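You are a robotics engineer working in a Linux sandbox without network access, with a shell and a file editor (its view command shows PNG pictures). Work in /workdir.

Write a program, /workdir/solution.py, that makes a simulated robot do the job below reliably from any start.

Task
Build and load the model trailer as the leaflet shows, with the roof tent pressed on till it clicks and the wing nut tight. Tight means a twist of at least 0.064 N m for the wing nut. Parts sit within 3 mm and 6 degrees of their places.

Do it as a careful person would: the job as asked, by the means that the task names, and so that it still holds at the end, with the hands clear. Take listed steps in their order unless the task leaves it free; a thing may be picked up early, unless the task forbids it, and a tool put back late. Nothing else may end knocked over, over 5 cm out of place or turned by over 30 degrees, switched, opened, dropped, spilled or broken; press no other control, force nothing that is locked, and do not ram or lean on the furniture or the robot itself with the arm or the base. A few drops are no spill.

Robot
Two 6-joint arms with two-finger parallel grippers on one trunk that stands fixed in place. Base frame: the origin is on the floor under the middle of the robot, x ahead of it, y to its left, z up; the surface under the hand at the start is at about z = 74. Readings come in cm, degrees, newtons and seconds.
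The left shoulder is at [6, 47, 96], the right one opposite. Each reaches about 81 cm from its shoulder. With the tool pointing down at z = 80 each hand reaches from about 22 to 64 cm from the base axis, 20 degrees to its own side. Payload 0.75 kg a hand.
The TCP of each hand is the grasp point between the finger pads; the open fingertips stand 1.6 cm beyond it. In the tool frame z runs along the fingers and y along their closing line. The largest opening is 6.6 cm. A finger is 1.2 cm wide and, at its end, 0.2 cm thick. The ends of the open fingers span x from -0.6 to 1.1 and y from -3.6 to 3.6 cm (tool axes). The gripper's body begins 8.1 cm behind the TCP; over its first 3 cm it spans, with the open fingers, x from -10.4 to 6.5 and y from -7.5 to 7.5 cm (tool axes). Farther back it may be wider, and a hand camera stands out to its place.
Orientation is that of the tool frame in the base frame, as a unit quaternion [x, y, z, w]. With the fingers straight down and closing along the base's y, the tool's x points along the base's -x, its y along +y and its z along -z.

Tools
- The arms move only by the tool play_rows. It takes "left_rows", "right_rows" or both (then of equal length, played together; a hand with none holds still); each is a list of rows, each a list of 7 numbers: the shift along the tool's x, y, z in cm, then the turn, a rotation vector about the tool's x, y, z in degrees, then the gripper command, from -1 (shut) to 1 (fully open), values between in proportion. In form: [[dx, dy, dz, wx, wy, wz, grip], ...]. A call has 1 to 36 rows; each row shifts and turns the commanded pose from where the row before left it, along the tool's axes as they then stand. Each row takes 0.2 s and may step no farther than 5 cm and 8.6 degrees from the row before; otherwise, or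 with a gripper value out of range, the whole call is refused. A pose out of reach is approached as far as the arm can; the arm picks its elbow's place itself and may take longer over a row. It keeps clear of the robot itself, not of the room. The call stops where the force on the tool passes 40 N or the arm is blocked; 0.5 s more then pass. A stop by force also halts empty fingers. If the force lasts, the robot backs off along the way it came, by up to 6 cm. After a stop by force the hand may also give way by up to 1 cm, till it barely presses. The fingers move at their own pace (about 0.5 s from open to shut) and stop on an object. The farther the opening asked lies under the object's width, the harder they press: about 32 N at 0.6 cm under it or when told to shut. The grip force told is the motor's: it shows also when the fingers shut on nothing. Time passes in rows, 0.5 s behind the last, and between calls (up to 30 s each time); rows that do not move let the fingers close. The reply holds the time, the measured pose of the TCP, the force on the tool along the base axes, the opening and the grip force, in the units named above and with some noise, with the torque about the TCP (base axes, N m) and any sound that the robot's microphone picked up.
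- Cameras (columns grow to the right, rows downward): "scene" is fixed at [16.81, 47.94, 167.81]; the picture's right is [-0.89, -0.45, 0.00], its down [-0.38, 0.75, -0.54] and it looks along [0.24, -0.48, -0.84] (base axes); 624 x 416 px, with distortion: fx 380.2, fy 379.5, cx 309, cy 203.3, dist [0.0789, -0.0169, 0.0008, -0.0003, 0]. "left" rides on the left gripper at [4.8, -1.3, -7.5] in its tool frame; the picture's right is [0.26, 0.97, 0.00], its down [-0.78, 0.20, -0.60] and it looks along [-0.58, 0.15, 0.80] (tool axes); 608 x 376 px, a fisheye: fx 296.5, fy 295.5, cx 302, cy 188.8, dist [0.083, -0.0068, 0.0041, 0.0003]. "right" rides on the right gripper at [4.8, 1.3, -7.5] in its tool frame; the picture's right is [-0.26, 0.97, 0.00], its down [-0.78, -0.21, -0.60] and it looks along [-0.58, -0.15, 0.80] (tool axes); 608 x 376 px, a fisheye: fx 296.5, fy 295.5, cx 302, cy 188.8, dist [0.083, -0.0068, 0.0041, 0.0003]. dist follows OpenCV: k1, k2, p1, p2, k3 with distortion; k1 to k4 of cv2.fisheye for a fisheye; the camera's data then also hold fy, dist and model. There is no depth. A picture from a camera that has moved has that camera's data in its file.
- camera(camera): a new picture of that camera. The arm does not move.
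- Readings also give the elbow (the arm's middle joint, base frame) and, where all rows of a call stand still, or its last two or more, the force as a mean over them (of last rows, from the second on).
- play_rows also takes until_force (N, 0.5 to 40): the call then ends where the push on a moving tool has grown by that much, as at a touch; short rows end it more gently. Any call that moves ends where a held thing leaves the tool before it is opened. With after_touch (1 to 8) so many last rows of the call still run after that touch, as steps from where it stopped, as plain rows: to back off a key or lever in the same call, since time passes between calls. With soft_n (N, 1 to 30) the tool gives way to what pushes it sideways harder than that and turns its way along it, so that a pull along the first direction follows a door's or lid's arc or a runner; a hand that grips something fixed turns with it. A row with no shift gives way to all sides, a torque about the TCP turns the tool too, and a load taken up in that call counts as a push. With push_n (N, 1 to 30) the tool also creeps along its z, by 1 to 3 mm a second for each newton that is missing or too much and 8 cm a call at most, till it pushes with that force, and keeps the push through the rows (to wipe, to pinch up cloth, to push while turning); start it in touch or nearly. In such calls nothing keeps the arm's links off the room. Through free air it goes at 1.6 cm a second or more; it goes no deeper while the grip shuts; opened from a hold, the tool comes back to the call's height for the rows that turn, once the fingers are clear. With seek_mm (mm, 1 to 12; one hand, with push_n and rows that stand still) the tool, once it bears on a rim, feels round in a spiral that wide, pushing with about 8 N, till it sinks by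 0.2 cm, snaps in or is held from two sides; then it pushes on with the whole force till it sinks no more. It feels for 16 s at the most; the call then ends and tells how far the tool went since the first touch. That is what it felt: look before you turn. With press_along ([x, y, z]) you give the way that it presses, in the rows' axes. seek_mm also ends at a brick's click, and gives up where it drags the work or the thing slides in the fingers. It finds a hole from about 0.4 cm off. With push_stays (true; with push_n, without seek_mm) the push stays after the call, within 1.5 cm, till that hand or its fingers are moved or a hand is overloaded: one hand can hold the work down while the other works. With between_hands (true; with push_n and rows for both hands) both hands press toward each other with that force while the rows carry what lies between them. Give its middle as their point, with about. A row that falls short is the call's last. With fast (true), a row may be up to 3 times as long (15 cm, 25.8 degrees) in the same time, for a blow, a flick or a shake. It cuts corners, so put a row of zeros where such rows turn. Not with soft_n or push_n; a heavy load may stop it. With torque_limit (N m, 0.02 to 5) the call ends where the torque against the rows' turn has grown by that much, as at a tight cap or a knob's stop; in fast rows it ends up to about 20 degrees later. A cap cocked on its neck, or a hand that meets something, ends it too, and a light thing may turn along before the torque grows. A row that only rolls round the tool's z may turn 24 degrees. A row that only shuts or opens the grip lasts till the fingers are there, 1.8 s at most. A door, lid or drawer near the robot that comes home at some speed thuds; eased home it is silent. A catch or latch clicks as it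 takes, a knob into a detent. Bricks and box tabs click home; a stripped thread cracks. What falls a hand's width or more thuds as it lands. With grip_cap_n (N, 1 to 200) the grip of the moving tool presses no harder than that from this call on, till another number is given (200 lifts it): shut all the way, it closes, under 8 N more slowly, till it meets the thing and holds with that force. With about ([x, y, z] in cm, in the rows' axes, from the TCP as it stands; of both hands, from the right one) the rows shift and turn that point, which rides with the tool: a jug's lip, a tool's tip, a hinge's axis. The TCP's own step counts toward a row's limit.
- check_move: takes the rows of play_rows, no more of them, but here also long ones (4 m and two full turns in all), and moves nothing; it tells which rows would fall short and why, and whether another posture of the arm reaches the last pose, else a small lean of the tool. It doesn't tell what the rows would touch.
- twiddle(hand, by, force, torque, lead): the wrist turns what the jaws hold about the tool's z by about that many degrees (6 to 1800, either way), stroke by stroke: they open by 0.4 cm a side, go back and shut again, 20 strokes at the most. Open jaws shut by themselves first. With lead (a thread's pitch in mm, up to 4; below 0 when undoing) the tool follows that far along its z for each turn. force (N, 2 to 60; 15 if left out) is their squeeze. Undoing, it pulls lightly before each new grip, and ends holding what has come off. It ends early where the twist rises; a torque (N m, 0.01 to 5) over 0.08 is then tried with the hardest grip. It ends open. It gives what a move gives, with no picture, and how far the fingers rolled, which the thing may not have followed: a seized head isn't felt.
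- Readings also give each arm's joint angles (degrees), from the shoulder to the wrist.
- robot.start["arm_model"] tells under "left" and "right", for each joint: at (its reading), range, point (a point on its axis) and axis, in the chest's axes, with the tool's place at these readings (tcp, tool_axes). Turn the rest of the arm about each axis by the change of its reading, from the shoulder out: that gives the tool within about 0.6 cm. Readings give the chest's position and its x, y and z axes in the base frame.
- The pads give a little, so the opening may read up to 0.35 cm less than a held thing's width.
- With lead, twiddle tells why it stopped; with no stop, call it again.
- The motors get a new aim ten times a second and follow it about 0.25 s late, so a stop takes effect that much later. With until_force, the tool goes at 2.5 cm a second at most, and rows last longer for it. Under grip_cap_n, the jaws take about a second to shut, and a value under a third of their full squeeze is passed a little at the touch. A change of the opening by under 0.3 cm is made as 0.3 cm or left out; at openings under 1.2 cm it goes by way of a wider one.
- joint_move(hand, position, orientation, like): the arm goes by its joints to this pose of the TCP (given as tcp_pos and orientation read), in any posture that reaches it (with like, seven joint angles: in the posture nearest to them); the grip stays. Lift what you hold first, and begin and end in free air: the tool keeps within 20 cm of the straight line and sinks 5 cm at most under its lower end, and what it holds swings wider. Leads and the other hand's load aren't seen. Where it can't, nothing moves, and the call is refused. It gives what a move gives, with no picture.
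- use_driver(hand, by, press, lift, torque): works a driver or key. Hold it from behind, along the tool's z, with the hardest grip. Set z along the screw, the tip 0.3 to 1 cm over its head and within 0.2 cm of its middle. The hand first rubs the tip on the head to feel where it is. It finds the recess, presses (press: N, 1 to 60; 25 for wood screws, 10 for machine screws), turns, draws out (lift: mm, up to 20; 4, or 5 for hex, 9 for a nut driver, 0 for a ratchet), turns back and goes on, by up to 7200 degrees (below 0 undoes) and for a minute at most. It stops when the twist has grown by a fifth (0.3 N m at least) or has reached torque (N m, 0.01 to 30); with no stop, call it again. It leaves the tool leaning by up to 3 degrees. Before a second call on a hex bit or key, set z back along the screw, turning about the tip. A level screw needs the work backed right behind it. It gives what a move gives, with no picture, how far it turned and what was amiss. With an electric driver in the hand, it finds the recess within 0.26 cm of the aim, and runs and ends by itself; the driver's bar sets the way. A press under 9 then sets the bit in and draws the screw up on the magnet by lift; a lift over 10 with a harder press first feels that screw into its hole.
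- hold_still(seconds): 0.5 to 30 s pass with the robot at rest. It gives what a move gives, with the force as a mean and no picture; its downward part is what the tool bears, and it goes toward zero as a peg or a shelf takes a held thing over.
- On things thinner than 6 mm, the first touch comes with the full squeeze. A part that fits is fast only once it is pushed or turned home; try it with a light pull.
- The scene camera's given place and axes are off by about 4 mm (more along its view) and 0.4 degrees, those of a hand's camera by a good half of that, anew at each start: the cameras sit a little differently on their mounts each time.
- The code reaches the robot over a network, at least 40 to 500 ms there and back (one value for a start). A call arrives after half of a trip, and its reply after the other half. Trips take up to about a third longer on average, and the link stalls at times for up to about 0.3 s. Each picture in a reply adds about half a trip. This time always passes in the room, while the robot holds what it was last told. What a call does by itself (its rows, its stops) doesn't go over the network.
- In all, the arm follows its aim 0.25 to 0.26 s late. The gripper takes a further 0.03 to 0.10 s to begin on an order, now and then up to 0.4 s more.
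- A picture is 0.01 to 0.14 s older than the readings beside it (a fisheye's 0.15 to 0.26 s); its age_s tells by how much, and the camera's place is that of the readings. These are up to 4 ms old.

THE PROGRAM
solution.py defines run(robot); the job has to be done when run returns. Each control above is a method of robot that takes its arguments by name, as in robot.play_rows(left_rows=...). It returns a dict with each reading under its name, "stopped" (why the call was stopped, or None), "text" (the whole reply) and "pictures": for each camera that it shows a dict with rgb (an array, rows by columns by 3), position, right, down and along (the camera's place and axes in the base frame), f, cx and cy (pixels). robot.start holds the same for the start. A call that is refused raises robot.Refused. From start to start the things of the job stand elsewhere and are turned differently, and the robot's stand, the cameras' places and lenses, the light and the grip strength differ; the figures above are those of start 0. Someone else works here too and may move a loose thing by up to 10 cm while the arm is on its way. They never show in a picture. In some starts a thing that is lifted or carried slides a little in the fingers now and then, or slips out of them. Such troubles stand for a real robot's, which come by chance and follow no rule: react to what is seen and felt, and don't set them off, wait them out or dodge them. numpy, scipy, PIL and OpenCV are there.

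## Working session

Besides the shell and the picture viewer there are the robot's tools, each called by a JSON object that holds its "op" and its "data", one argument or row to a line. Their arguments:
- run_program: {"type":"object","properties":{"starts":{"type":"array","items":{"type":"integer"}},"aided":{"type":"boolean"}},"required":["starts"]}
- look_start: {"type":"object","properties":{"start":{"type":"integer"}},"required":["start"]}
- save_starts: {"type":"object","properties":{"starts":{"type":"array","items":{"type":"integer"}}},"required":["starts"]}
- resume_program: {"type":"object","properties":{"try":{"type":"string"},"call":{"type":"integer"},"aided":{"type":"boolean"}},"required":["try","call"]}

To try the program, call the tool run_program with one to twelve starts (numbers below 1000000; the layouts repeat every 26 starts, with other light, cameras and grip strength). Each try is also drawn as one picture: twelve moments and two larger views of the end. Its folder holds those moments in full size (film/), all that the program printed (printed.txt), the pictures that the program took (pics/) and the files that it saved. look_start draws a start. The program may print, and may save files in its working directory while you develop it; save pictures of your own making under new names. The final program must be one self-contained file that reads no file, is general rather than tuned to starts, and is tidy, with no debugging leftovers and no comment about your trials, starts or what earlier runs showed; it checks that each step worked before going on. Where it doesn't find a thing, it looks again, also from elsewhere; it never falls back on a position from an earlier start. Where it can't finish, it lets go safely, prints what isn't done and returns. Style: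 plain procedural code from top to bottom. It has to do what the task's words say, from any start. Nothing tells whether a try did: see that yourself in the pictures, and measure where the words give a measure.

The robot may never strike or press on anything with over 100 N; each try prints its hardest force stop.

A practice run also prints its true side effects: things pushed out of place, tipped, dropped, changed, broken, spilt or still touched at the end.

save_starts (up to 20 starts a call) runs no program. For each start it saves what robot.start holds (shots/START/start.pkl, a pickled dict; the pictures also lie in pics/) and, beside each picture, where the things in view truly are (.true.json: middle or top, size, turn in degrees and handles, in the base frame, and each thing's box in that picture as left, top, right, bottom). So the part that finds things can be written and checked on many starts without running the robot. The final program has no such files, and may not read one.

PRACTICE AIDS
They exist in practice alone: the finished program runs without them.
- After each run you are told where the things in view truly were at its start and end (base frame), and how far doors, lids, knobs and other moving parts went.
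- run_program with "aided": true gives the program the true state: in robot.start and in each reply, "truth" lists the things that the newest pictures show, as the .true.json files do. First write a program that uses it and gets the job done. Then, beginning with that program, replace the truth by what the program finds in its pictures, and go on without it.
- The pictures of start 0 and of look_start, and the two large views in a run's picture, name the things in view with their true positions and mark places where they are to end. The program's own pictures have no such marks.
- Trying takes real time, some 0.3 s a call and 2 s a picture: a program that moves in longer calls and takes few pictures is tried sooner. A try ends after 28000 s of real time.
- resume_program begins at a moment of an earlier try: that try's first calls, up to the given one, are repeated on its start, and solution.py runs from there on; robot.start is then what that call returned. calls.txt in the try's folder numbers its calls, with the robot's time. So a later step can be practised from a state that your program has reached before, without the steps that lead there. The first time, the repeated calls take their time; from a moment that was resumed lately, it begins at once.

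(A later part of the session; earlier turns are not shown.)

```bash
cd /workdir; cat src/70_hands.py
```

```text
# ---------------------------------------------------------------------------------------------
# Handling: looking closely, taking a part, and putting it down.
# ---------------------------------------------------------------------------------------------
SEEN = 0.5


def named(job, kind):
    return [thing for thing in job["things"] if thing["kind"] == kind]


def held_pose(job, hand):
    return tool_pose(job, hand) @ job["arms"][hand]["hold"]


def look(job, hand):
    """A new view from a hand; what it holds is taken to be where it was in the fingers."""
    arm = job["arms"][hand]
    if arm["load"]:
        arm["load"]["pose"] = held_pose(job, hand)
    return take_view(job, hand)


def in_holder(job, part):
    if part["name"] not in HOLDERS or part["pose"] is None:
        return False
    return np.dot(gap(job["board"]["pose"] @ flat(*HOLDERS[part["name"]]), part["pose"]), (1, 0.1)) < 1.2


def sight_stock(job, view, part):
    """A part's pose in its holder, as the board and all that the holders hold show it; None if they aren't seen."""
    board, stock = job["board"], [thing for thing in job["things"] if in_holder(job, thing)]
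    whole = joined([(board["shape"], np.eye(4)), *((thing["shape"], flat(*HOLDERS[thing["name"]])) for thing in stock)])
    fit = fit_pose(view, whole, board["pose"], wrist_doubt(view, board["pose"], 0.15, 0.35), blockers(job, board, *stock))
    trace("   stock", fit["match"], fit["count"], to_twist(inverse(part["pose"]) @ fit["pose"] @ flat(*HOLDERS[part["name"]])))
    return fit["pose"] @ flat(*HOLDERS[part["name"]]) if fit["match"] > SEEN and fit["count"] > 60 else None


def sight(job, view, part, shift, angle):
    """Refits a resting part near where it is believed to be. Gives how well the picture shows it there, or 0."""
    stocked = sight_stock(job, view, part) if in_holder(job, part) else None
    doubt = doubt_about(part, part["pose"], shift, angle) + wrist_doubt(view, part["pose"], 0.06, 0.15)
    if stocked is not None:
        part["pose"], doubt = stocked, doubt_about(part, stocked, 0.03, 0.3)
    fit = fit_pose(view, part["shape"], part["pose"], doubt, blockers(job, part))
    trace("   sight", part["name"], fit["match"], fit["count"], to_twist(inverse(part["pose"]) @ fit["pose"]))
    shown(view, part["shape"], fit, "sight " + part["name"])
    if fit["match"] < (SEEN if stocked is None and part["kind"] != "nut" else FOUND) or fit["count"] < 15:
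        return 0
    part["pose"] = fit["pose"]
    return fit["match"]


def sight_load(job, view):
    """Refits a held part, which may have slid in the fingers. False if the picture doesn't show it."""
    arm = job["arms"][view["by"]]
    part, pose, pads = arm["load"], view["tool"] @ arm["hold"], view["tool"] @ frame(FINGERTIP)
    best = None
    for slide in (0.15, 0.5, 1.1):
        doubt = spinless(part, seen_from(pose, pads, spread(slide, 0.06, slide, 1.2 + 3 * slide, 16 * slide, 1.2)))
        if slide < 1 or best["match"] < 0.62:
            fit = fit_pose(view, part["shape"], pose, doubt, blockers(job, part))
            best = fit if best is None or fit["match"] > best["match"] + 0.06 else best
    trace("   load", part["name"], best["match"], best["count"], to_twist(inverse(pads) @ best["pose"] @ inverse(pose) @ pads))
    shown(view, part["shape"], best, "load " + part["name"])
    if best["match"] < FOUND or best["count"] < 10:
        return False
    part["pose"], part["doubt"], arm["hold"] = best["pose"], best["doubt"], inverse(view["tool"]) @ best["pose"]
    return True


def level_trailer(job):
    pose = job["trailer"]["pose"]
    return flat(*pose[:2, 3], job["board"]["pose"][2, 3] + DECK_HEIGHT, yaw_of(pose))


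def sight_trailer(job, view, carrier, shift):
    """Refits the trailer with all that is on it, then by the carrier alone: the things that take the next part."""
    load, pose, whole = on_trailer(job), level_trailer(job), loaded_trailer(job)
    doubt = wrist_doubt(view, pose, 0.15, 0.35) + spread(shift, shift, 0.05, 0.1, 0.1, 4 * shift)
    fit = fit_pose(view, whole, pose, doubt, blockers(job, *load))
    trace("   trailer", fit["match"], fit["count"], to_twist(inverse(job["trailer"]["pose"]) @ fit["pose"]))
    shown(view, whole, fit, "trailer")
    if fit["match"] < FOUND or fit["count"] < 40:
        return False
    move_trailer(job, fit["pose"])
    if len(load) > 1:
        members = named(job, carrier)
        part = joined([(thing["shape"], thing["seat"]) for thing in members])
        doubt = 4 * fit["doubt"] + spread(0.05, 0.05, 0.03, 0.1, 0.1, 0.2)
        fine = refine_pose(view, part, fit["pose"], fit["pose"], doubt, blockers(job, *members))
        trace("    carrier", fine["match"], fine["count"], to_twist(inverse(fit["pose"]) @ fine["pose"]))
        if fine["match"] > SEEN:
            move_trailer(job, fine["pose"])
    return True


def nearer_hand(point):
    return min(HANDS, key=lambda hand: np.linalg.norm(point - SHOULDERS[hand]))


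def views_round(job, hand, point, distance):
    """Views down onto a point from several sides."""
    arm = job["arms"][hand]
    outward = np.degrees(np.arctan2(*(point - SHOULDERS[hand])[1::-1]))
    arm["opening"] = 0 if arm["load"] else WIDE_OPEN
    for yaw in outward + np.array([-110, -20, 110]):
        pose = look_pose(job, hand, point, distance, yaw, 25, yaw + 180)
        if pose is not None and travel(job, hand, pose):
            yield look(job, hand)


def search_trailer(job, hand):
    """Looks for the trailer round where it was last. False if it isn't found."""
    for view in views_round(job, hand, job["trailer"]["pose"][:3, 3], 30):
        fit = find_large(view, loaded_trailer(job), level_trailer(job), 10, blockers(job, *on_trailer(job)))
        if fit:
            trace("REFOUND TRAILER", to_twist(inverse(job["trailer"]["pose"]) @ fit["pose"]))
            move_trailer(job, fit["pose"])
            return True
    return False


def search(job, part):
    """Looks for a part round where it was last, then all over the table. False if it isn't found."""
    board, views, found = job["board"]["pose"], [], [(FOUND, None)]
    last, part["pose"] = [] if part["pose"] is None else [carry(part["pose"], part["skin"].mean(0))], None
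    for point in last + list(carry(board, [(-10, 32, 0), (12, 32, 0), (-8, 8, 0), (-8, -14, 0), (-6, -38, 0), (12, -20, 0)])):
        point[2] = board[2, 3]
        views = views[-3:] + list(views_round(job, nearer_hand(point), point, 28))
        found += [locate(job, part, views, likely_spots(job, part, views))] if views else []
        if last and point is last[0] and found[-1][0] < SURELY_FOUND:
            found.append(comb(job, part, views, point))
        score, pose = max(found, key=lambda entry: entry[0])
        for guess in [] if pose is None else lengthwise(part, pose):
            near = best_views(job, part, carry(guess, part["skin"].mean(0)), views, 3)
            found.append(agree(job, part, guess, doubt_about(part, guess, 0.35, 4), near))
        score, pose = max(found, key=lambda entry: entry[0])
        trace("SEARCH", part["name"], point, score, pose is not None and to_twist(pose))
        if score > (SEEN if part["kind"] == "nut" else 0.58):
            break
    part["pose"] = pose
    return pose is not None


def backed_clear(job, space, pose, distance):
    """The pose, backed off at least so far, and farther till the wide open hand is well clear."""
    fingers = finger_points(job, WIDE_OPEN, WIDE_OPEN / 2)
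    while distance < 16 and clearance(job, space, backed(pose, distance), fingers) < 3:
        distance += 1
    return backed(pose, distance)


def reachable(hand, pose):
    return within_reach(hand, pose) if strain(hand, pose) == np.inf else pose


def roomy_opening(job, space, pose, width, least):
    """An opening for a thing of this width that leaves the most room both inside and outside the fingers."""
    for play, level in ((2.0, 3), (1.4, 3), (1.2, 2), (0.9, 2), (0.7, 1)):
        opening = min(WIDE_OPEN, width + play)
        if play > least and clearance(job, space, pose, finger_points(job, opening)) >= level:
            return opening
    return min(WIDE_OPEN, width + least)


def withdraw(job, hand, distance=7):
    """Draws the open fingers back from a thing, then opens them wide."""
    pose = tool_pose(job, hand)
    glide(job, hand, backed(pose, 2.5), 0.8)
    glide(job, hand, reachable(hand, backed_clear(job, height_map(job), pose, distance)))
    set_opening(job, hand, WIDE_OPEN)


def close_on(job, hand, pose, width):
    """Goes in to a pose and shuts the fingers. False unless they then hold something of this width."""
    arm = job["arms"][hand]
    glide(job, hand, backed(pose, 0.6), 0.7)
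    if gap(tool_pose(job, hand), backed(pose, 0.6))[0] < 0.7 and settle(job, hand, pose, 0.13):
        trace("   in", to_twist(inverse(pose) @ tool_pose(job, hand)))
        opening = arm["opening"]
        if gap(tool_pose(job, hand), pose)[0] < 0.45 and set_opening(job, hand, 0) and -0.4 < arm["width"] - width < 0.25:
            trace("   shut", arm["width"], width, job["reply"][hand + "_grip_force"])
            return True
        trace("   GRASP FAILED", arm["width"], width, to_twist(inverse(pose) @ tool_pose(job, hand)))
        set_opening(job, hand, opening)
    trace("   NO GRASP", to_twist(inverse(pose) @ tool_pose(job, hand)))
    withdraw(job, hand)
    return False


def grip(job, part, move):
    """From a hand's length away, looks at a part and grips it. False if that didn't work, None if it isn't there."""
    hand, grasp, planned = move["hand"], move["grasp"], part["pose"]
    arm, space = job["arms"][hand], height_map(job, [part["name"]])
    if not sight(job, look(job, hand), part, 0.35, 4):
        return None
    if np.dot(gap(planned, part["pose"]), (1, 0.1)) > 1.6:
        trace("   ELSEWHERE", part["name"])
        return False
    pose = part["pose"] @ grasp
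    set_opening(job, hand, roomy_opening(job, space, pose, move["width"], PLAY_TO_TAKE - 0.1))
    inside = carry(inverse(grasp), part["skin"])
    inside = inside[(np.abs(inside[:, 0] - FINGERTIP[0]) < 1.5) & (np.abs(inside[:, 1]) < move["width"] / 2 + 0.3)]
    glide(job, hand, backed(pose, FINGERTIP[2] - inside[:, 2].min() + 0.9), 1.5)
    part["failed"].append((hand, grasp))
    if not sight(job, look(job, hand), part, 0.08, 1):
        trace("   UNSEEN CLOSE", part["name"])
        withdraw(job, hand)
        return False if sight(job, look(job, hand), part, 0.35, 4) else None
    if not close_on(job, hand, part["pose"] @ grasp, move["width"]):
        return False
    slid = to_twist(inverse(tool_pose(job, hand)) @ part["pose"] @ grasp) * (1, 0, 1, 0, 1, 0)
    arm.update(load=part, hold=from_twist(slid) @ inverse(grasp), held=arm["width"], source=part["pose"])
    part["failed"] = []
    return True


def take(job, part, move):
    """Goes to a resting part and grips it. False if that didn't work; the part's pose is then what is known."""
    hand = move["hand"]
    job["arms"][hand]["opening"] = WIDE_OPEN
    travel(job, hand, reachable(hand, backed_clear(job, height_map(job), part["pose"] @ move["grasp"], 7)))
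    taken = grip(job, part, move)
    if taken is None:
        search(job, part)
    return taken


def holding(job, hand):
    """Whether the hand still has its part. If not, the hand is opened."""
    arm = job["arms"][hand]
    if arm["load"] and ("left the tool" in (job["reply"]["stopped"] or "") or arm["width"] < arm["held"] - 0.3):
        trace("   LOST", arm["load"]["name"], arm["width"], arm["held"], tool_pose(job, hand)[:3, 3])
        arm["load"]["pose"], arm["load"] = held_pose(job, hand), None
        set_opening(job, hand, min(WIDE_OPEN, arm["held"] + PLAY_TO_TAKE))
    return arm["load"] is not None


def carrying_pose(job, hand, pose, height=0.0):
    """The tool's pose that brings the held part to a pose, or so high over it."""
    return reachable(hand, raised(pose, height) @ inverse(job["arms"][hand]["hold"]))


def carry_to(job, hand, pose, height):
    """Draws the held part from under any overhang, lifts it and takes it over a pose. False if it is lost on the way."""
    shift = way_out(job, job["arms"][hand]["load"])
    if shift is not None:
        trace("  OUT", shift)
        glide(job, hand, raised(tool_pose(job, hand), 0.5), 0.5, free=False)
        glide(job, hand, frame(1.2 * shift) @ tool_pose(job, hand), 0.7, free=False)
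    glide(job, hand, reachable(hand, raised(tool_pose(job, hand), 1.8)), 0.6, free=False)
    for _ in range(3):
        if not holding(job, hand) or travel(job, hand, carrying_pose(job, hand, pose, height)):
            break
    return holding(job, hand)


def let_go(job, hand, play):
    arm = job["arms"][hand]
    part, pose = arm["load"], tool_pose(job, hand)
    opening = roomy_opening(job, height_map(job, [part["name"]]), pose, arm["width"], play)
    part["pose"], arm["load"] = held_pose(job, hand), None
    set_opening(job, hand, min(opening, arm["width"] + 1.4))
    withdraw(job, hand)


def set_down(job, hand, pose):
    """Puts the held part down on the board or table. False if it is lost on the way."""
    part = job["arms"][hand]["load"]
    if not carry_to(job, hand, pose, 2.0):
        return False
    sight_load(job, look(job, hand))
    glide(job, hand, carrying_pose(job, hand, pose, 0.7), 0.7)
    glide(job, hand, carrying_pose(job, hand, pose, -0.15), 0.3, free=False)
    if not holding(job, hand):
        return False
    trace("   down", to_twist(inverse(pose) @ held_pose(job, hand)))
    let_go(job, hand, PLAY_TO_TAKE)
    part["pose"] = pose
    return True


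def spare_place(job, hand):
    """Where the held part can be put away: in its holder, or on the handiest free spot."""
    arm, part = job["arms"][hand], job["arms"][hand]["load"]
    poses = relay_poses(job, {**part, "pose": frame(part["pose"][:3, 3])}, height_map(job, [part["name"]]))
    if part["name"] in HOLDERS or not poses:
        return job["board"]["pose"] @ flat(*HOLDERS.get(part["name"], (0, 0, 0)))
    return min(poses, key=lambda pose: strain(hand, pose @ inverse(arm["hold"])))


def hand_over(job, move):
    """Passes the held part to the other hand in free air. False unless that hand then has it."""
    giver, onward = move["hand"], move["then"]
    taker, part = onward["hand"], job["arms"][giver]["load"]
    if not carry_to(job, giver, move["goal"], 0):
        return False
    sight_load(job, look(job, giver))
    job["arms"][taker].update(parked=False, opening=WIDE_OPEN)
    start, goal = (arm_joints(taker, pose) for pose in (tool_pose(job, taker), backed(part["pose"] @ onward["grasp"], HANDOVER_RUN)))
    follow(job, taker, swing_path(taker, start, goal))
    for _ in range(3):
        glide(job, taker, backed(part["pose"] @ onward["grasp"], 7))
        if not holding(job, giver) or grip(job, part, onward):
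            break
    leaving = giver if job["arms"][taker]["load"] else taker
    if leaving == giver:
        let_go(job, giver, PLAY_TO_TAKE)
        job["arms"][taker]["source"] = spare_place(job, taker)
    glide(job, leaving, backed(part["pose"] @ (move if leaving == giver else onward)["grasp"], HANDOVER_RUN))
    park(job, leaving)
    trace("  HANDED", leaving == giver)
    return holding(job, taker)


def dragging_pose(job, part, shift):
    """The hand and the pose in which its shut fingertips can best press on a part's top all along a shift, or None."""
    space, tops, fingers = height_map(job, [part["name"]]), height_map(job)[0], finger_points(job, 0)[::2]
    cells = np.argwhere(cv2.erode((tops > space[0] + 0.3).astype(np.uint8), np.ones((7, 7), np.uint8)))
    spots = np.c_[MAP_CORNER + CELL * cells, tops[tuple(cells.T)] - CELL][::1 + len(cells) // 40]
    turns = np.array([pointing(yaw, lean, toward) for yaw in range(0, 360, 30)
                      for lean, toward in [(0, 0), *product((20, 40, 52), range(0, 360, 45))]])
    points = carry(part["pose"], part["skin"])
    ahead, aside, _ = carry(turn(2, -np.degrees(np.arctan2(shift[1], shift[0]))), spots - points.mean(0)).T
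    unsteady = 0.5 * np.abs(aside) + 0.3 * max(0, np.ptp(points[:, 2]) - 2) * ahead
    poses = np.array([frame(spot) @ turns @ frame(-FINGERTIP) for spot in spots]).reshape(-1, 4, 4)
    costs = np.array([strain(hand, np.stack([poses, frame(shift) @ poses])).sum(0) for hand in HANDS])
    costs += 4 * (1 + poses[:, 2, 2]) + np.repeat(unsteady, len(turns))
    for k, index in zip(*np.unravel_index(np.argsort(costs, axis=None)[:np.isfinite(costs).sum()], costs.shape)):
        way = (poses[index], backed(poses[index], 4), frame(shift / 2) @ poses[index], frame(shift) @ poses[index])
        if all(clearance(job, space, raised(pose, 0.3), fingers) > 1 for pose in way):
            return HANDS[k], poses[index]
    return None, None


def drag_free(job, part):
    """Drags a part that no hand can grip into the open, pressing on its top. False if there is no way to."""
    for shift in better_spots(job, part)[:24:3]:
        hand, pose = dragging_pose(job, part, shift)
        trace("DRAG", part["name"], shift, hand)
        if hand:
            break
    else:
        return False
    touch, arm = inverse(part["pose"]) @ pose, job["arms"][hand]
    arm["opening"] = WIDE_OPEN
    travel(job, hand, reachable(hand, backed_clear(job, height_map(job), pose, 7)))
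    if sight(job, look(job, hand), part, 0.35, 4) and gap(part["pose"] @ touch, pose)[0] < 1:
        set_opening(job, hand, 0)
        glide(job, hand, backed(part["pose"] @ touch, 0.8), 1.0)
        glide(job, hand, part["pose"] @ touch, 0.3, free=False)
        aims = [frame(shift * share) @ arm["aim"] for share in np.r_[0, 0, 0, 0, np.linspace(0, 1.15, 20)]]
        play(job, hand, aims, push_n=4, press_along=[float(value) for value in -tool_pose(job, hand)[2, :3]])
        arm["aim"], part["pose"] = arm_pose(hand, arm["read"]), frame(shift) @ part["pose"]
        withdraw(job, hand)
    return bool(sight(job, look(job, hand), part, 0.7, 10)) or search(job, part)
```

```bash
cd /workdir; cat dev/x_wheel.py dev/tail.py; cat src/25_models.py
```

```text
# ---- dev: wheel on the stud of the rack in its holder ----
import os as _os
_START = int(_os.getcwd().split("start")[-1])
_rng = np.random.default_rng(_START)


SWAYS = NUDGES[-8:]


def work_down(job, hand, aim, bottom, sways):
    sways, sway, height, log = iter(sways), np.zeros(2), height_over(job, hand, aim), []
    while sway is not None and height > bottom and holding(job, hand):
        glide(job, hand, carrying_pose(job, hand, aim @ frame((*sway, 0)), max(height - 0.55, -0.15)), 0.3, free=False)
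        last, height = height, height_over(job, hand, aim)
        sway = next(sways, None) if last - height < 0.12 else sway / 2
        log.append(f"{height:.2f}/{job['reply'][hand + '_wrist_force'][2]:.0f}" + "*" * int(last - height < 0.12))
    trace("WORK", *log)
    return height <= bottom


def build(job):
    wheel, rack = named(job, "wheel")[0], named(job, "rack")[0]
    stud, on = frame((0, -5.22, 0.42)), False

    def both(hand):
        view = look(job, hand)
        sight_load(job, view)
        sight(job, view, rack, 0.1, 1)

    def seen(hand):
        view = look(job, hand)
        sight(job, view, rack, 0.1, 1)
        fits = []
        for h in (0, 1.0, 1.9):
            wheel["pose"] = raised(rack["pose"] @ stud, h)
            fits.append((sight(job, view, wheel, 0.2, 6), wheel["pose"]))
        match, wheel["pose"] = max(fits, key=lambda fit: fit[0])
        local = inverse(rack["pose"] @ stud) @ wheel["pose"]
        return match, local[:3, 3], tilt_of(local)

    for trial in range(9):
        checkpoint(job, trial)
        move = plan_move(job, wheel, likenesses(wheel, rack["pose"] @ stud))
        if move is None:
            trace("NO PLAN")
            break
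        if not take(job, wheel, move):
            continue
        hand = move["hand"]
        if move["then"] != "seat":
            set_down(job, hand, move["goal"])
            continue
        local = stud @ turn(2, yaw_of(inverse(rack["pose"]) @ move["goal"]))
        if on:
            glide(job, hand, raised(tool_pose(job, hand), 2.2), 0.5, free=False)
        if not carry_to(job, hand, rack["pose"] @ local, 4.8):
            search(job, wheel)
            continue
        both(hand)
        settle(job, hand, carrying_pose(job, hand, rack["pose"] @ local, 3.5), 0.1, 2)
        both(hand)
        aim = rack["pose"] @ local
        hover(job, hand, aim, 3.33)
        if not work_down(job, hand, aim, 2.45, SWAYS + [1.5 * s for s in SWAYS]):
            trace("MISSED top")
            glide(job, hand, raised(tool_pose(job, hand), 1.0), 0.5, free=False)
            put_back(job, hand)
            continue
        off = _rng.choice([0.15, 0.3]) * turn(2, _rng.uniform(0, 360))[:3, 0]
        both(hand)
        done = work_down(job, hand, rack["pose"] @ local @ frame(off), 0.3, SWAYS + [1.5 * s for s in SWAYS])
        force = done, job["reply"][hand + "_wrist_force"]
        both(hand)
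        before = inverse(rack["pose"] @ local) @ wheel["pose"]
        let_go(job, hand, PLAY_TO_LEAVE)
        on = True
        trace("RESULT", off[:2], force, "before", before[:3, 3], tilt_of(before), "after", *seen(hand))
    checkpoint(job, 18)


# ---- development harness (not part of the final program) ----
import pickle as _pickle, time as _time, traceback as _traceback
np.set_printoptions(suppress=True, linewidth=220, precision=2)
_state = {"calls": 0, "t0": _time.time(), "robot": 0.0}


_trace_file = open("trace.txt", "a")


def trace(*items):
    print(f"[{_state['calls']}]", *(f"{x:.2f}" if isinstance(x, (float, np.floating)) else x for x in items), flush=True, file=_trace_file)


def _slim(reply):
    out = dict(reply)
    out["pictures"] = {k: {a: b for a, b in p.items() if a != "rgb"} for k, p in (reply.get("pictures") or {}).items()}
    return out


class _Log:
    def __init__(self, robot):
        self.robot, self.start, self.Refused = robot, robot.start, robot.Refused
        self.file = open("log.pkl", "wb")
        _pickle.dump(("start", {}, _slim(robot.start)), self.file)

    def __getattr__(self, name):
        def call(**arguments):
            t = _time.time()
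            reply = getattr(self.robot, name)(**arguments)
            _state["robot"] += _time.time() - t
            _state["calls"] += 1
            _pickle.dump((name, arguments, {**_slim(reply), "real": _time.time() - t}), self.file)
            self.file.flush()
            if reply["stopped"] or "out of reach" in reply["text"] or "ound" in reply["text"].replace("round", ""):
                trace("NOTE", name, [line for line in reply["text"].split("\n") if not line.startswith(("left", "right", "chest", "time"))])
            return reply
        return call


def shown(view, shape, fit, label):
    with open("fits.pkl", "ab") as f:
        _pickle.dump({"call": _state["calls"], "label": label, "by": view["by"], "camera": view["camera"], "tool": view["tool"], "width": view["width"],
                      "pose": fit["pose"], "match": fit["match"], "count": fit["count"],
                      "things": {t["name"]: (t["pose"], t["seat"]) for t in _state["job"]["things"]}}, f)


_new_job = new_job


def new_job(robot):
    _state["job"] = _new_job(robot)
    return _state["job"]


def checkpoint(job, label):
    kept = {k: v for k, v in job.items() if k not in ("robot", "gripper", "things", "board", "trailer", "reply", "lenses")}
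    kept["arms"] = {h: {**a, "load": a["load"] and a["load"]["name"]} for h, a in job["arms"].items()}
    kept["poses"] = {t["name"]: (t["pose"], t["seat"]) for t in job["things"]}
    kept["label"] = label
    with open(f"ck_{_state['calls']}.pkl", "wb") as f:
        _pickle.dump(kept, f)
    trace("CHECKPOINT", label, "time", job["reply"]["time"], "real", _time.time() - _state["t0"])


_run = run


def run(robot):
    print("began", _time.strftime("%H:%M:%S"))
    try:
        _run(_Log(robot))
    except Exception:
        print(_traceback.format_exc()[-400:]); trace(_traceback.format_exc())
    print("ended", _time.strftime("%H:%M:%S"), "calls", _state["calls"], "real", round(_time.time() - _state["t0"]), "in robot", round(_state["robot"]), "cpu", round(_time.process_time()))


def resumed(robot, run, call):
    """the job as it stood after this call of an earlier try"""
    import glob
    d = "/workdir/runs/" + run
    log = []
    with open(d + "/log.pkl", "rb") as f:
        while True:
            try: log.append(_pickle.load(f))
            except EOFError: break
    n = max(k for k in (int(p.split("_")[-1][:-4]) for p in glob.glob(d + "/ck_*.pkl")) if k <= call)
    kept = _pickle.load(open(f"{d}/ck_{n}.pkl", "rb"))
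    global measure_mount
    measure_mount, start = lambda *a: None, robot.start
    robot.start = {**log[0][2]}
    job = new_job(robot)
    robot.start = start
    for p in job["lenses"].values():
        p["rgb"] = np.zeros((376, 608, 3), np.uint8)
    poses = kept.pop("poses")
    job.update(kept)
    for t in job["things"]:
        t["pose"], t["seat"] = poses[t["name"]]
    for a in job["arms"].values():
        a["load"] = a["load"] and next(t for t in job["things"] if t["name"] == a["load"])
    for name, k, reply in log[1:call + 1]:
        if name != "camera":
            job["reply"] = reply
    for name, k, reply in log[n + 1:call + 1]:
        if name != "camera":
            for h in HANDS:
                for row in k.get(h + "_rows", []):
                    job["arms"][h]["aim"] = job["arms"][h]["aim"] @ from_twist(np.array(row[:6]))
                    job["arms"][h]["opening"] = 3.3 * (row[6] + 1)
            note_reply(job, reply)
    if call > n:
        with open(d + "/fits.pkl", "rb") as f:
            while True:
                try: fit = _pickle.load(f)
                except EOFError: break
                if n < fit["call"] <= call:
                    for t in job["things"]:
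                        t["pose"], t["seat"] = fit["things"][t["name"]]
                        if fit["label"] == "load " + t["name"]:
                            job["arms"][fit["by"]].update(load=t, hold=inverse(fit["tool"]) @ fit["pose"], held=fit["width"], parked=False)
                    job["arms"][fit["by"]]["parked"] = False
    return job
# ---------------------------------------------------------------------------------------------
# The kit and the gripper. A part's origin is the middle of the face that it stands on.
# Each model gives its solids, its painted outlines and its screens.
# ---------------------------------------------------------------------------------------------
SIDES = (-1, 1)
TABLE_HEIGHT, BOARD_THICK, BOARD_HALF, DECK_HEIGHT = 74.0, 0.85, (16.5, 41.0), 6.24


def pocket(x, y, z, half_x, half_y, high):
    """Four low ribs, chamfered on the inside, round the place of a part."""
    play, outer = 0.11, 0.4
    section = ((play, 0), (outer, 0), (outer, high), (0.23, high), (play, high - 0.2))
    ribs = [[(t * 0.7 * half_x, s * (half_y + d), h) for d, h in section for t in SIDES] for s in SIDES]
    ribs += [[(s * (half_x + d), t * 0.7 * half_y, h) for d, h in section for t in SIDES] for s in SIDES]
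    return [np.array(rib) + (x, y, z) for rib in ribs]


def trailer_model():
    """The origin is the middle of the deck's top; y points to the hitch."""
    high, tray, bracket, tray_x, hitch_x, bracket_y = 0.5, -0.6, -1.8, 4.4, 0.68, 0.68
    solids = [slab(6.2, 10.0, -1.2, 0), block(-tray_x, tray_x, 10, 16.6, -1.2, tray),
              block(-hitch_x, hitch_x, 20.1, 22.25, -1.6, -0.3, 0.14)]
    solids += pocket(0, 5.6, 0, 2.8, 2.1, high) + pocket(0, 0, 0, 2.7, 2.0, high)
    solids += pocket(0, -5.6, 0, 2.9, 1.7, high)
    cup_y, cup_z = 15.0, 0.05
    marks = [circle_mark(0, cup_y, cup_z, 1.17), circle_mark(0, cup_y, cup_z, 1.45)]
    screens = [lathe(0, 18.6, [(0.35, -6.2), (0.35, 0.9)], 6), lathe(0, 21.7, [(0.4, -0.5), (0.4, 0.7)], 6)]
    screens += [slab(0.75, 0.75, -6.2, -5.9) + (x, y, 0) for x, y in ((0, 18.6), (-4.4, -8.5), (4.4, -8.5))]
    for s in SIDES:
        solids += pocket(s * 2.7, 12.7, tray, 0.8, 1.7, 0.48)
        solids.append(strut((s * 3.4, 16.6), (s * 0.65, 20.2), 0.7, -1.4, -1.0))
        for y in (3.3, -5.3):
            solids += [block(s * 6, s * 9.4, y - bracket_y, y + bracket_y, -2.3, bracket), peg(s * 8.0, y, bracket, 1.06, 0.22)]
        marks += [circle_mark(s * x, t * y, 0, 0.33) for t in SIDES for x, y in ((5.6, 9.4), (3.0, 9.4), (5.6, 5.5))]
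        screens.append(lathe(0, 0, [(2.85, -1.1), (2.85, 1.1)], 12)[:, ::-1] + (s * 7.9, -1, -3.4))
    return solids, marks, screens


def board_model():
    """The board with its holders, and the leaflet behind it. The origin is the middle of the board's top."""
    solids, marks, wide, high = [slab(*BOARD_HALF, -BOARD_THICK, 0)], [], 0.8, 1.25
    for x, y, half in ((-12.5, -10.05, 6.37), (-12.5, 10.97, 6.37), (-13.0, -27.55, 3.88), (-8.0, -27.55, 3.88),
                       (-3.0, -25.53, 6.49), (1.8, -25.53, 6.49)):
        solids.append(block(x - wide, x + wide, y - half, y + half, 0, high))
        marks += [circle_mark(x, y + s * (half - 0.88), high, 0.32) for s in SIDES]
    solids += [block(6.0, 15.0, y - 0.5, y + 0.5, 0, 1.0) for y in (-34.55, -23.53)]
    leaflet = [block(21.5 + 0.3 * z, 42, -31, 17, z, z + 4) for z in range(-1, 30, 4)]
    return solids, marks, leaflet


def tank_model():
    half_y, top, cap = 2.1, 3.45, 0.68
    solids = [slab(2.8, half_y, 0, top, 0.44), lathe(0, 0, [(cap, top), (cap, 3.87)])]
    return solids, [mark for s in SIDES for mark in strap_marks(s * 1.6, 0.35, half_y + 0.03, 0.3, top + 0.02)], []


def cooler_model():
    grip, latch = 0.85, 0.3
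    solids = [slab(2.7, 2.0, 0, 2.85, 0.25), slab(2.75, 2.05, 2.78, 3.42, 0.16)]
    solids += [block(s * 2.6, s * 2.76, -grip, grip, 2.0, 2.3) for s in SIDES]
    solids += [block(-latch, latch, s * 1.9, s * 2.1, 2.4, 3.1) for s in SIDES]
    return solids, [], []


def chest_model():
    solids = [slab(2.9, 1.7, 0, 2.78, 0.22), slab(1.2, 0.2, 2.75, 3.05)]
    solids += [block(t * 1.31, t * 1.89, s * 1.6, s * 1.76, 1.5, 2.4) for s in SIDES for t in SIDES]
    return solids, [], []


def can_model():
    return [slab(1.68, 0.79, 0, 3.9, 0.22), slab(1.07, 0.18, 4.15, 4.47)], [], []


def bottle_model():
    radius, collar, top = 1.08, 0.7, 4.38
    body = lathe(0, 0, [(0.92, 0), (radius, 0.15), (radius, 2.95), (0.97, 3.3), (0.6, 3.65)], 24)
    return [body, lathe(0, 0, [(collar, 3.65), (collar, top)])], [circle_mark(0, 0, top, 0.48)], []


def mudguard_model():
    half_y, thick, foot, crown, top = 1.3, 0.23, 3.8, 2.5, 2.17
    solids, marks = [slab(crown, half_y, top - thick, top)], []
    for s in SIDES:
        solids.append(block(s * foot, s * 5.12, -half_y, half_y, 0, thick))
        slope = ((foot, thick), (foot, 0), (foot - thick, 0), (crown, top), (crown - thick, top - thick))
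        solids.append(np.array([(s * x, t * half_y, z) for x, z in slope for t in SIDES]))
        marks.append(circle_mark(s * 4.3, 0, thick, 0.27))
    return solids, marks, []


def panel_model(half_x, peg_x):
    half_y, top = 0.28, 2.72
    solids = [slab(half_x, half_y, 0, top)] + [peg(s * peg_x, 0, 0, -1.1, 0.27) for s in SIDES]
    return solids, [mark for s in SIDES for mark in strap_marks(s * peg_x, 0.56, half_y + 0.01, 0, top + 0.02)], []


def side_model():
    return panel_model(8.77, 5.5)


def end_model():
    return panel_model(4.97, 3.0)


def hoop_model():
    leg, half, under, top = 5.6, 0.43, 6.5, 7.33
    solids = [slab(leg + half, half, under, top)]
    for s in SIDES:
        solids += [block(s * (leg - half), s * (leg + half), -half, half, 0, under),
                   peg(s * leg, 0, 0, -1.1, 0.27), peg(s * 3.4, 0, top, 1.0, 0.25)]
    return solids, [], []


def rack_model():
    """The stud stands at -y, the tent's pocket at +y."""
    top, plate, inner, end, bar, stud = 0.3, 3.1, 4.85, 10.1, 8.7, 0.23
    solids = [slab(plate, bar, 0, top), lathe(0, -5.22, [(stud, top), (stud, 3.45)], 10)]
    solids += pocket(0, 3.7, top, 2.58, 4.42, 0.5)
    marks = []
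    for s in SIDES:
        solids += [block(-inner, inner, s * bar, s * end, 0, top), block(s * inner, s * 5.3, -end, end, 0, 1.35)]
        solids += [block(s * plate, s * inner, t * 4.25, t * 4.8, 0, top) for t in SIDES]
        marks += [circle_mark(s * 3.4, t * 9.4, top, 0.31) for t in SIDES]
    return solids, marks, []


def tent_model():
    half_y, top, base = 2.59, 2.38, 0.55
    solids = [slab(4.35, 2.55, 0, base), slab(4.35, half_y, base, top, 0.48)]
    return solids, [mark for s in SIDES for mark in strap_marks(s * 2.4, 0.22, half_y + 0.02, 0.6, top + 0.02)], []


def wheel_model():
    radius, side, top, shoulder = 2.83, 2.55, 2.22, 0.32
    tyre = lathe(0, 0, [(side, 0), (radius, shoulder), (radius, top - shoulder), (side, top)], 32)
    marks = [circle_mark(0, 0, top, 1.46, 24), circle_mark(0, 0, top, 0.28)]
    return [tyre], marks + [(points * (1, 1, 0), (0, 0, -1)) for points, _ in marks], []


def nut_model():
    radius, top, tip, half, ear = 0.63, 1.0, 1.51, 0.17, 1.66
    wing = ((0.6, 0.15), (tip, 0.7), (tip, ear), (1.02, ear), (0.6, top))
    solids = [lathe(0, 0, [(radius, 0), (radius, top)])]
    solids += [np.array([(s * x, t * half, z) for x, z in wing for t in SIDES]) for s in SIDES]
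    return solids, [circle_mark(0, 0, top, 0.25)], []


def finger_model(side):
    """The lines of a finger that the hand's camera sees; in the tool's frame, the gripper shut."""
    def pad(x, z):
        return x, side * (0.17 - 0.099 * z), z

    face = np.array([pad(1.86, -3.3), pad(0.92, 1.66), pad(-0.09, 1.67), pad(-2.28, -4.39)])
    slot = np.array([pad(1.12, -4.43), pad(0.27, -0.12), pad(-1.57, -5.2)])
    screws = [np.array([pad(x, z) for x, z, _ in circle_mark(at, -6.17, 0, 0.1, 8)[0]]) for at in (1.26, 0.06)]
    back = np.array([(0.9, side * 0.26, 1.58), (1.51, side * 1.54, -1.44)])
    return [], [(line, (0, -side, 0)) for line in (face, slot, *screws)] + [(back, (1, 0, 0))], []


def finger_solids(side):
    def pad(x, z, depth=0.0):
        return x, side * (0.17 - 0.1 * z + depth), z

    wedge = [pad(0.92, 1.66), pad(-0.09, 1.66), pad(2.1, -4.4), pad(-2.55, -5.1),
             pad(0.9, 1.6, 0.2), pad(-0.09, 1.6, 0.2), pad(1.95, -3.4, 1.9), pad(-2.2, -4.6, 2.0)]
    bulge = [(x, side * y, z) for x, z, _ in ring(1.75, -4.9, 0, 1.1, 10) for y in (0.6, 2.75)]
    return [np.array(wedge), np.array(bulge), block(-2.3, 2.0, side * 0.7, side * 2.8, -7.2, -4.6)]
```

```bash
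cd /workdir/runs; grep -hE "WORK|RESULT|MISSED" 029_start153/trace.txt 029_start154/trace.txt | cut -c1-260; sed -n 1,30p /workdir/dev/pv.py; cat /workdir/dev/ov.py | head -40
```

```text
[95] WORK 2.88/1 2.85/4* 2.84/5* 2.87/1* 2.85/4* 2.85/0* 2.85/4* 2.86/1* 2.87/3* 2.81/11* 2.85/5* 2.85/-0* 2.85/3* 2.87/0* 2.58/1 1.99/3
[116] WORK 1.46/-3 1.25/2 0.94/3 0.93/6* 0.94/4* 0.94/-1* 0.92/4* 0.95/-1* 0.95/5* 0.94/-0* 0.95/5* 0.94/7* 0.94/3* 0.96/-0* 0.94/5* 0.95/1* 0.95/4* 0.95/-2* 0.94/5* 0.93/5*
[122] RESULT [-0.29 -0.08] (np.False_, [0.5, 0.4, 5.2]) before [-0.1  -0.09  0.92] 0.58 after 0.76 [-0.47 -0.18  0.89] 12.28
[156] WORK 2.91/2 2.89/10* 2.93/6* 2.93/1* 2.90/5* 2.92/2* 2.92/6* 2.92/1* 2.91/6* 2.90/6* 2.91/4* 2.94/2* 2.89/7* 2.92/2* 2.90/4* 2.95/2* 2.91/5* 2.90/6*
[156] MISSED top
[198] WORK 2.90/2 2.49/1 2.25/1
[219] WORK 1.95/3 1.95/5* 1.95/5* 1.32/-2 1.06/2 1.03/5* 1.04/4* 1.00/13* 1.03/4* 1.04/-1* 1.03/5* 1.03/5* 1.02/5* 1.04/-1* 1.04/3* 1.02/0* 1.05/5* 1.04/-1* 1.02/5* 1.04/5*
[225] RESULT [0.23 0.19] (np.False_, [-8.3, 0.8, 5.1]) before [0.37 0.33 1.09] 1.18 after 0.71 [ 0.39 -0.16  0.91] 9.88
[248] WORK 3.00/3 2.47/0 2.00/1
[257] WORK 1.96/4* 1.57/2 1.28/2 0.98/2 0.81/2 0.66/2 0.41/1 0.14/3
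[263] RESULT [-0.11  0.1 ] (np.True_, [-0.8, -0.9, 2.8]) before [ 0.01 -0.03  0.14] 0.54 after 0.74 [-0.02 -0.02  0.1 ] 2.67
[286] WORK 3.34/2* 3.13/1 3.00/6 2.99/8* 2.77/-2 2.38/1
[297] WORK 2.10/1 1.99/1* 1.89/3* 1.43/-3 1.10/1 0.82/2 0.59/2 0.48/1* 0.46/2* 0.01/3
[303] RESULT [ 0.29 -0.09] (np.True_, [5.8, 0.5, 2.7]) before [-0.   -0.   -0.03] 0.34 after 0.76 [ 0.02 -0.06  0.08] 2.05
[350] WORK 2.99/4 2.96/8* 2.96/8* 2.99/1* 2.99/8* 2.99/7* 2.96/8* 2.99/2* 2.99/7* 2.98/7* 2.96/6* 2.98/1* 2.97/7* 2.97/10* 2.97/8* 2.97/2* 2.98/8* 2.97/7*
[350] MISSED top
[382] WORK 3.16/1 2.88/1 2.57/2 2.29/2
[405] WORK 1.87/-2 1.91/-2* 1.77/2 1.38/1 1.00/2 0.85/7 0.85/8* 0.86/-0* 0.87/4* 0.81/6* 0.84/5* 0.86/0* 0.86/7* 0.85/5* 0.85/5* 0.86/1* 0.85/4* 0.82/10* 0.87/3* 0.83/0* 0.82/6* 0.84/3*
[411] RESULT [-0.26 -0.15] (np.False_, [-10.7, 0.4, 3.3]) before [ 0.23 -0.04  0.82] 2.02 after 0.65 [0.05 0.06 0.21] 0.41
[435] WORK 3.01/3 2.67/3 2.33/1
[457] WORK 2.01/1 1.72/2 1.33/1 1.17/3 1.14/6* 1.14/5* 1.14/-1* 1.14/5* 1.12/5* 1.13/4* 1.10/1* 1.14/4* 1.07/4* 1.10/6* 1.15/1* 1.13/4* 1.03/4* 1.11/4* 1.09/0* 1.11/4* 1.09/4*
[463] RESULT [ 0.13 -0.07] (np.False_, [-11.9, 1.3, 3.6]) before [ 0.63 -0.32  1.09] 1.05 after 0.84 [ 0.67 -0.12  0.96] 6.54
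[87] WORK 2.89/2 2.49/1 2.12/2
[94] WORK 1.85/3 1.68/2 1.21/3 0.76/2 0.41/2 0.08/3
[100] RESULT [-0.08 -0.13] (np.True_, [1.5, 0.3, 2.9]) before [0.03 0.03 0.12] 0.41 after 0.80 [-0.06  0.03 -0.04] 0.86
[119] WORK 2.74/2 2.22/2
[124] WORK 1.70/1 1.27/2 0.72/1 0.15/2
[130] RESULT [0.08 0.29] (np.True_, [-8.5, -1.8, 1.7]) before [-0.04  0.14  0.14] 0.31 after 0.88 [-0.02  0.13  0.05] 0.60
[169] WORK 3.14/7* 3.13/8* 3.16/1* 3.12/5* 3.11/10* 3.12/6* 3.17/-0* 3.13/6* 3.12/8* 3.11/7* 3.18/2* 3.13/6* 3.11/12* 3.11/6* 3.15/1* 3.11/6* 3.13/7*
[169] MISSED top
[211] WORK 3.00/2 2.60/2 2.24/3
[232] WORK 1.70/-5 1.41/2 1.13/2 1.07/6* 1.11/-2* 1.11/6* 1.10/5* 1.10/-0* 1.09/6* 1.07/8* 1.08/8* 1.10/-1* 1.10/3* 1.09/6* 1.10/5* 1.11/-1* 1.12/5* 1.10/4* 1.12/6* 1.10/-1*
[238] RESULT [ 0.25 -0.17] (np.False_, [11.7, -0.9, -1.0]) before [ 0.3  -0.39  1.18] 1.14 after 0.88 [-0.34  0.19  0.98] 6.64
[272] WORK 2.94/3 2.91/8* 2.90/7* 2.88/14* 2.91/8* 2.98/-1* 2.93/5* 2.95/1* 2.92/6* 2.92/5* 2.90/7* 2.93/1* 2.91/6* 2.95/1* 2.92/6* 2.95/3* 2.92/6* 2.91/7*
[272] MISSED top
"""pv.py RUN "[calls]" cols [scale]: the plain pictures of calls"""
from lib import *
import sys
d,L=load_log(sys.argv[1]);ims=[];sc=float(sys.argv[4]) if len(sys.argv)>4 else 1
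for c in eval(sys.argv[2]):
    for k,p in with_pictures(d,c,L[c][2])['pictures'].items():
        im=np.ascontiguousarray((255*(p['rgb']/255.)**.7).astype(np.uint8)[:,:,::-1])
        ims.append(label(cv2.resize(im,None,fx=sc,fy=sc,interpolation=cv2.INTER_CUBIC),f'{c} {k}'))
tile(ims,int(sys.argv[3]))
from st import *
import sys,lib
def fits_of(run):
    d,L=load_log(run);out=[]
    with open(d+'/fits.pkl','rb') as f:
        while True:
            try: out.append(pickle.load(f))
            except EOFError: break
    return d,L,out
def view_of(job,d,L,fit):
    p=with_pictures(d,fit['call'],L[fit['call']][2])['pictures'][fit['by']]
    v=make_view(p,fit['camera']);v['tool']=fit['tool'];v['by']=fit['by'];v['width']=fit['width']
    v['hand']=[(job['gripper']['fingers'][s],fit['tool']@frame((0,s*fit['width']/2,0)),0.1) for s in SIDES]
    return v
if __name__=='__main__':
    run=sys.argv[1];d,L,F=fits_of(run);job=job_at(run,40);ims=[];sc=int(sys.argv[3]) if len(sys.argv)>3 else 3
    box=eval(sys.argv[4]) if len(sys.argv)>4 else (0,0,608,376)
    for c in eval(sys.argv[2]):
        fs=[f for f in F if f['call']==c];v=view_of(job,d,L,fs[0]);items=[]
        for t in job['things']: t['pose'],t['seat']=fs[-1]['things'][t['name']]
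        for f in fs:
            if f['label']=='trailer': items.append((loaded_trailer(job),f['pose']))
            else: items.append((thing(job,f['label'].split(' ',1)[1])['shape'],f['pose'],(0,255,255)))
        im=draw(v,items,sc,others=[(i[0],i[1],-0.02) for i in items])
        ims.append(label(im[box[1]*sc:box[3]*sc,box[0]*sc:box[2]*sc].copy(),c))
    tile(ims,int(sys.argv[5]) if len(sys.argv)>5 else 1)
```

```bash
cd /workdir; cat src/60_plan.py | head -120
```

```text
# ---------------------------------------------------------------------------------------------
# Planning: which hand takes a part how, and where it sets it down on the way if it has to.
# ---------------------------------------------------------------------------------------------
FINGERTIP = np.array([0.4, 0, 1.66])
HAND_CORNERS = np.array([(-0.1, 0, 1.66), (0.92, 0, 1.66), (6.9, 0, -6.3), (-10.8, 0, -9.1)])
ACROSS_X, ACROSS_Y, ACROSS_Z = [turn(2, 90)], [np.eye(4)], [turn(0, 90)]
ALL_ROUND, ASKEW = [turn(2, angle) for angle in range(0, 180, 15)], [turn(0, s * 13) for s in SIDES]
MAKESHIFT = 4.0  # the cost of a grip that only serves to take a part to a better spot or to the other hand
FLAT_GRIPS = ((0.15, MAKESHIFT), (0.0, MAKESHIFT + 1))  # the depths and costs of grips on a thin part that lies flat
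GRIPS = {  # closing lines, the width there, points to hold, how far the fingertips go past them, and a cost
    "trailer": [(ACROSS_Y, 1.36, [(-8.2, 3.3, -2.05)], 0.7, 0)],
    "tank": [(ACROSS_Y, 4.2, [(0, 0, 1.85)], 0.3, 0), (ACROSS_X, 5.6, [(0, 0, 1.85)], 0.3, 0.4),
             (ACROSS_Y, 4.2, [(s * 1.7, 0, 2.3) for s in SIDES], 0.3, 1.5),
             (ACROSS_X, 5.6, [(0, s * 1.0, 2.3) for s in SIDES], 0.3, 1.9), (ALL_ROUND, 1.36, [(0, 0, 3.7)], 0.15, MAKESHIFT)],
    "cooler": [(ACROSS_Y, 4.1, [(0, 0, 1.9)], 0.3, 0), (ACROSS_X, 5.5, [(0, 0, 1.9)], 0.3, 0.4),
               (ACROSS_Y, 4.1, [(s * 1.7, 0, 2.3) for s in SIDES], 0.3, 1.5),
               (ACROSS_X, 5.5, [(0, s * 1.0, 2.3) for s in SIDES], 0.3, 1.9)],
    "chest": [(ACROSS_Y, 3.45, [(0, 0, 1.65)], 0.25, 0), (ACROSS_X, 5.8, [(0, 0, 1.65)], 0.25, 0.6),
              (ACROSS_Y, 3.5, [(s * 1.8, 0, 1.9) for s in SIDES], 0.25, 1.5)],
    "can": [(ACROSS_Y, 1.58, [(0, 0, 2.6)], 0.2, 0), (ACROSS_X, 3.36, [(0, 0, 2.5), (0, 0, 1.2)], 0.1, 0.1),
            (ACROSS_Z, 4.47, [(0, 0, 2.23)], 0.15, 0.5)],
    "bottle": [(ALL_ROUND, 2.16, [(0, 0, 2.2), (0, 0, 1.2)], 0.3, 0), (ACROSS_Z, 4.38, [(0, 0, 2.19)], 0.3, 0.5)],
    "mudguard": [(ACROSS_Y, 2.6, [(0, 0, 2.05)], 0.5, 0), (ACROSS_Y, 2.6, [(s * 1.8, 0, 2.05) for s in SIDES], 0.5, 1.2),
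                 (ASKEW, 2.6, [(0, 0, 2.05)], 0.7, MAKESHIFT), (ACROSS_Y, 2.6, [(s * 4.4, 0, 0.12) for s in SIDES], 0.5, MAKESHIFT),
                 (ACROSS_Z, 0.23, [(s * 4.5, 0, 0.12) for s in SIDES], 0.2, MAKESHIFT)],
    "side": [(ACROSS_Y, 0.56, [(x, 0, 1.7) for x in (0, -2, 2, -4, 4, -6.7, 6.7)], 0.5, 0),
             *((ACROSS_Z, 2.72, [(x, 0, 1.36) for x in (0, -3.6, 3.6, -7.5, 7.5)], depth, cost) for depth, cost in FLAT_GRIPS)],
    "end": [*((ACROSS_Y, 0.56, [(x, 0, z) for x in (0, -1.6, 1.6, -4, 4)], 0.5, cost) for z, cost in ((1.7, 0), (2.3, 0.3))),
            *((ACROSS_Z, 2.72, [(x, 0, 1.36) for x in (-1.4, 1.4, -4.5, 4.5)], depth, cost) for depth, cost in FLAT_GRIPS)],
    "hoop": [(ACROSS_Y, 0.86, [(x, 0, 6.9) for x in (0, -1.8, 1.8, -5.2, 5.2)], 0.7, 0),
             *((ACROSS_X, 0.86, [(s * 5.6, 0, z) for s in SIDES for z in (2.2, 4.8)], 0.15 + depth, cost) for depth, cost in FLAT_GRIPS),
             *((ACROSS_Z, 0.83, [(x, 0, 6.92) for x in (0, -1.8, 1.8)], 0.15 + depth, cost) for depth, cost in FLAT_GRIPS)],
    "rack": [(ACROSS_X, 0.45, [(x, y, 0.85) for x in (-5.07, 5.07) for y in (0, -2.2, 2.2)], 0.45, 0)],
    "wheel": [(ALL_ROUND, 5.66, [(0, 0, 1.1)], 0.35, 0)],
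    "tent": [(ACROSS_Y, 5.18, [(0, 0, 1.45)], 0.35, 0), (ACROSS_Y, 5.18, [(s * 2.9, 0, 1.45) for s in SIDES], 0.35, 1.5),
             (ACROSS_Z, 2.38, [(s * 3.0, t * 1.4, 1.19) for s in SIDES for t in SIDES], 0.3, MAKESHIFT)],
    "nut": [(ACROSS_X, 3.02, [(0, 0, 1.1)], 0.65, 0), (ACROSS_X, 3.02, [(0, 0, 1.3)], 0.2, 1.5),
            (ACROSS_Y, 1.26, [(0, 0, 0.6)], 0.25, 1.0)]}
LET_GO = {"mudguard": 0.5, "nut": 0.45}  # how high over its seat the hand stops lowering a part
CRAMPED = (7.0, 1.0, 0.3, 0.0)
PLAY_TO_TAKE, PLAY_TO_LEAVE, RELAY_COST, HANDOVER_COST = 0.8, 0.4, 2.0, 14.0
HANDOVER_RUN = 14  # how far the hands come and go straight at a handover
IN_THE_AIR = np.array([frame((x, y, 102), rotation) for x in (31, 38) for y in (-8, 0, 8)
                       for rotation in Rotation.random(3000, random_state=0).as_matrix()])
TABLE_EDGE, STRIP = -21.0, -19.2  # along the board's x: the table's edge, and a line on the table before the board


def strikes_body(points):
    """Whether any of these points in the tool's frame lies within the gripper's body."""
    x, z = points[:, 0], points[:, 2]
    return np.any((-11 < x) & (x < 7) & (z < np.where(x < -2.8, -9, -6.3)))


def grasps_of(kind, points):
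    """The tool's frames in the part's frame, with the widths that they hold and their costs."""
    leans, tip = np.r_[-60:61:5, 70:291:10], FINGERTIP * (0.25 if kind == "nut" else 1, 1, 1)
    entries = [(frame(point) @ line @ turn(2, flip) @ turn(1, 180 + lean) @ frame((0, 0, depth) - tip),
                width, cost + 0.1 * np.hypot(*point[:2]))
               for lines, width, holds, depth, cost in GRIPS[kind]
               for line in lines for flip in (0, 180) for point in holds for lean in leans]
    entries = [entry for entry in entries if not strikes_body(carry(inverse(entry[0]), points[::3]))]
    return dict(zip(("poses", "widths", "costs"), map(np.array, zip(*entries))))


def hold_costs(poses, part, lift=3.0):
    """For each pose of a part, each hand and each grasp: how hard it is to hold the part so and lift it."""
    grasps = part["grasps"]
    costs = np.full((len(poses), len(HANDS), len(grasps["costs"])), np.inf)
    for pose, row in zip(poses, costs):
        upward = pose[2] @ grasps["poses"]
        lean = np.degrees(np.arccos(np.clip(-upward[:, 2], -1, 1)))
        usable = (lean < 56) & (np.abs(upward[:, 1]) < 0.45)
        usable &= (upward[:, :3] @ HAND_CORNERS.T).min(1) + upward[:, 3] > carry(pose, part["skin"])[:, 2].min() + 0.1
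        tools = pose @ grasps["poses"][usable]
        for k, hand in enumerate(HANDS):
            row[k, usable] = strain(hand, np.stack([tools, raised(tools, lift)])).mean(0)
        row += (lean / 45) ** 2 + grasps["costs"] / 2
    return costs


def seat_costs(poses, part):
    """The same for poses on the trailer, where the nut has to be held by its wings from straight above."""
    grasps = part["grasps"]
    if part["kind"] != "nut":
        return np.where(grasps["costs"] < MAKESHIFT, hold_costs(poses, part), np.inf)
    axial = (grasps["poses"][:, 2, 2] < -0.999) & (grasps["widths"] == grasps["widths"].max())
    return np.where(axial, hold_costs(poses, part, 1.0), np.inf)


def likenesses(part, pose):
    """The poses in which a part looks and fits the same."""
    step = 15 if part["kind"] in (*ROUND, "nut") else 360 if part["kind"] == "rack" else 180
    return [pose @ turn(2, angle) for angle in range(0, 360, step)]


def relay_poses(job, part, space):
    """Free poses for a part, upright or lying as it does now: some where both hands reach, some near it."""
    board, up = job["board"]["pose"], part["pose"][2, :3]
    lanes = np.r_[np.arange(-12.5, 13, 1.5), [] if part["kind"] in ROUND else STRIP]
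    spots = carry(board, [(x, y, 0) for x in lanes for y in np.arange(-38.5, 39, 1.5)])
    spots[:, 2] = ground_height(job, spots)
    shared = np.max([np.linalg.norm((spots - SHOULDERS[hand])[:, :2], axis=1) for hand in HANDS], axis=0)
    near = np.linalg.norm(spots - part["pose"][:3, 3], axis=1) + 99 * (spots[:, 2] < board[2, 3])
    rests = [] if part["kind"] in ("side", "end", "hoop") else [np.eye(4)]
    if up[2] < 0.7:
        axis = np.eye(3)[np.abs(up).argmax()] * np.sign(up[np.abs(up).argmax()])
        rests.append(frame(rotation=Rotation.align_vectors([(0, 0, 1)], [axis])[0].as_matrix()))
    poses = []
    for rest in rests:
        rest = rest @ frame(-part["skin"].mean(0))
        rest = raised(rest, -carry(rest, part["skin"])[:, 2].min())
        turned = [turn(2, yaw_of(board) + yaw) @ rest for yaw in range(0, 360, 15)]
        outlines = [carry(pose, np.vstack([part["skin"][::3], *part["shape"]["solids"]])) * (1, 1, 0) for pose in turned]
        for order, count in ((shared, 4), (near, 2)):
            taken = []
            for spot in spots[np.argsort(order)]:
                level = 2 if spot[2] == board[2, 3] else 1
                if any(np.linalg.norm(spot - other) < 4 for other in taken) or headroom(space[level], spot[None]) < -0.7:
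                    continue
                free = [frame(spot) @ pose for pose, outline in zip(turned, outlines)
```

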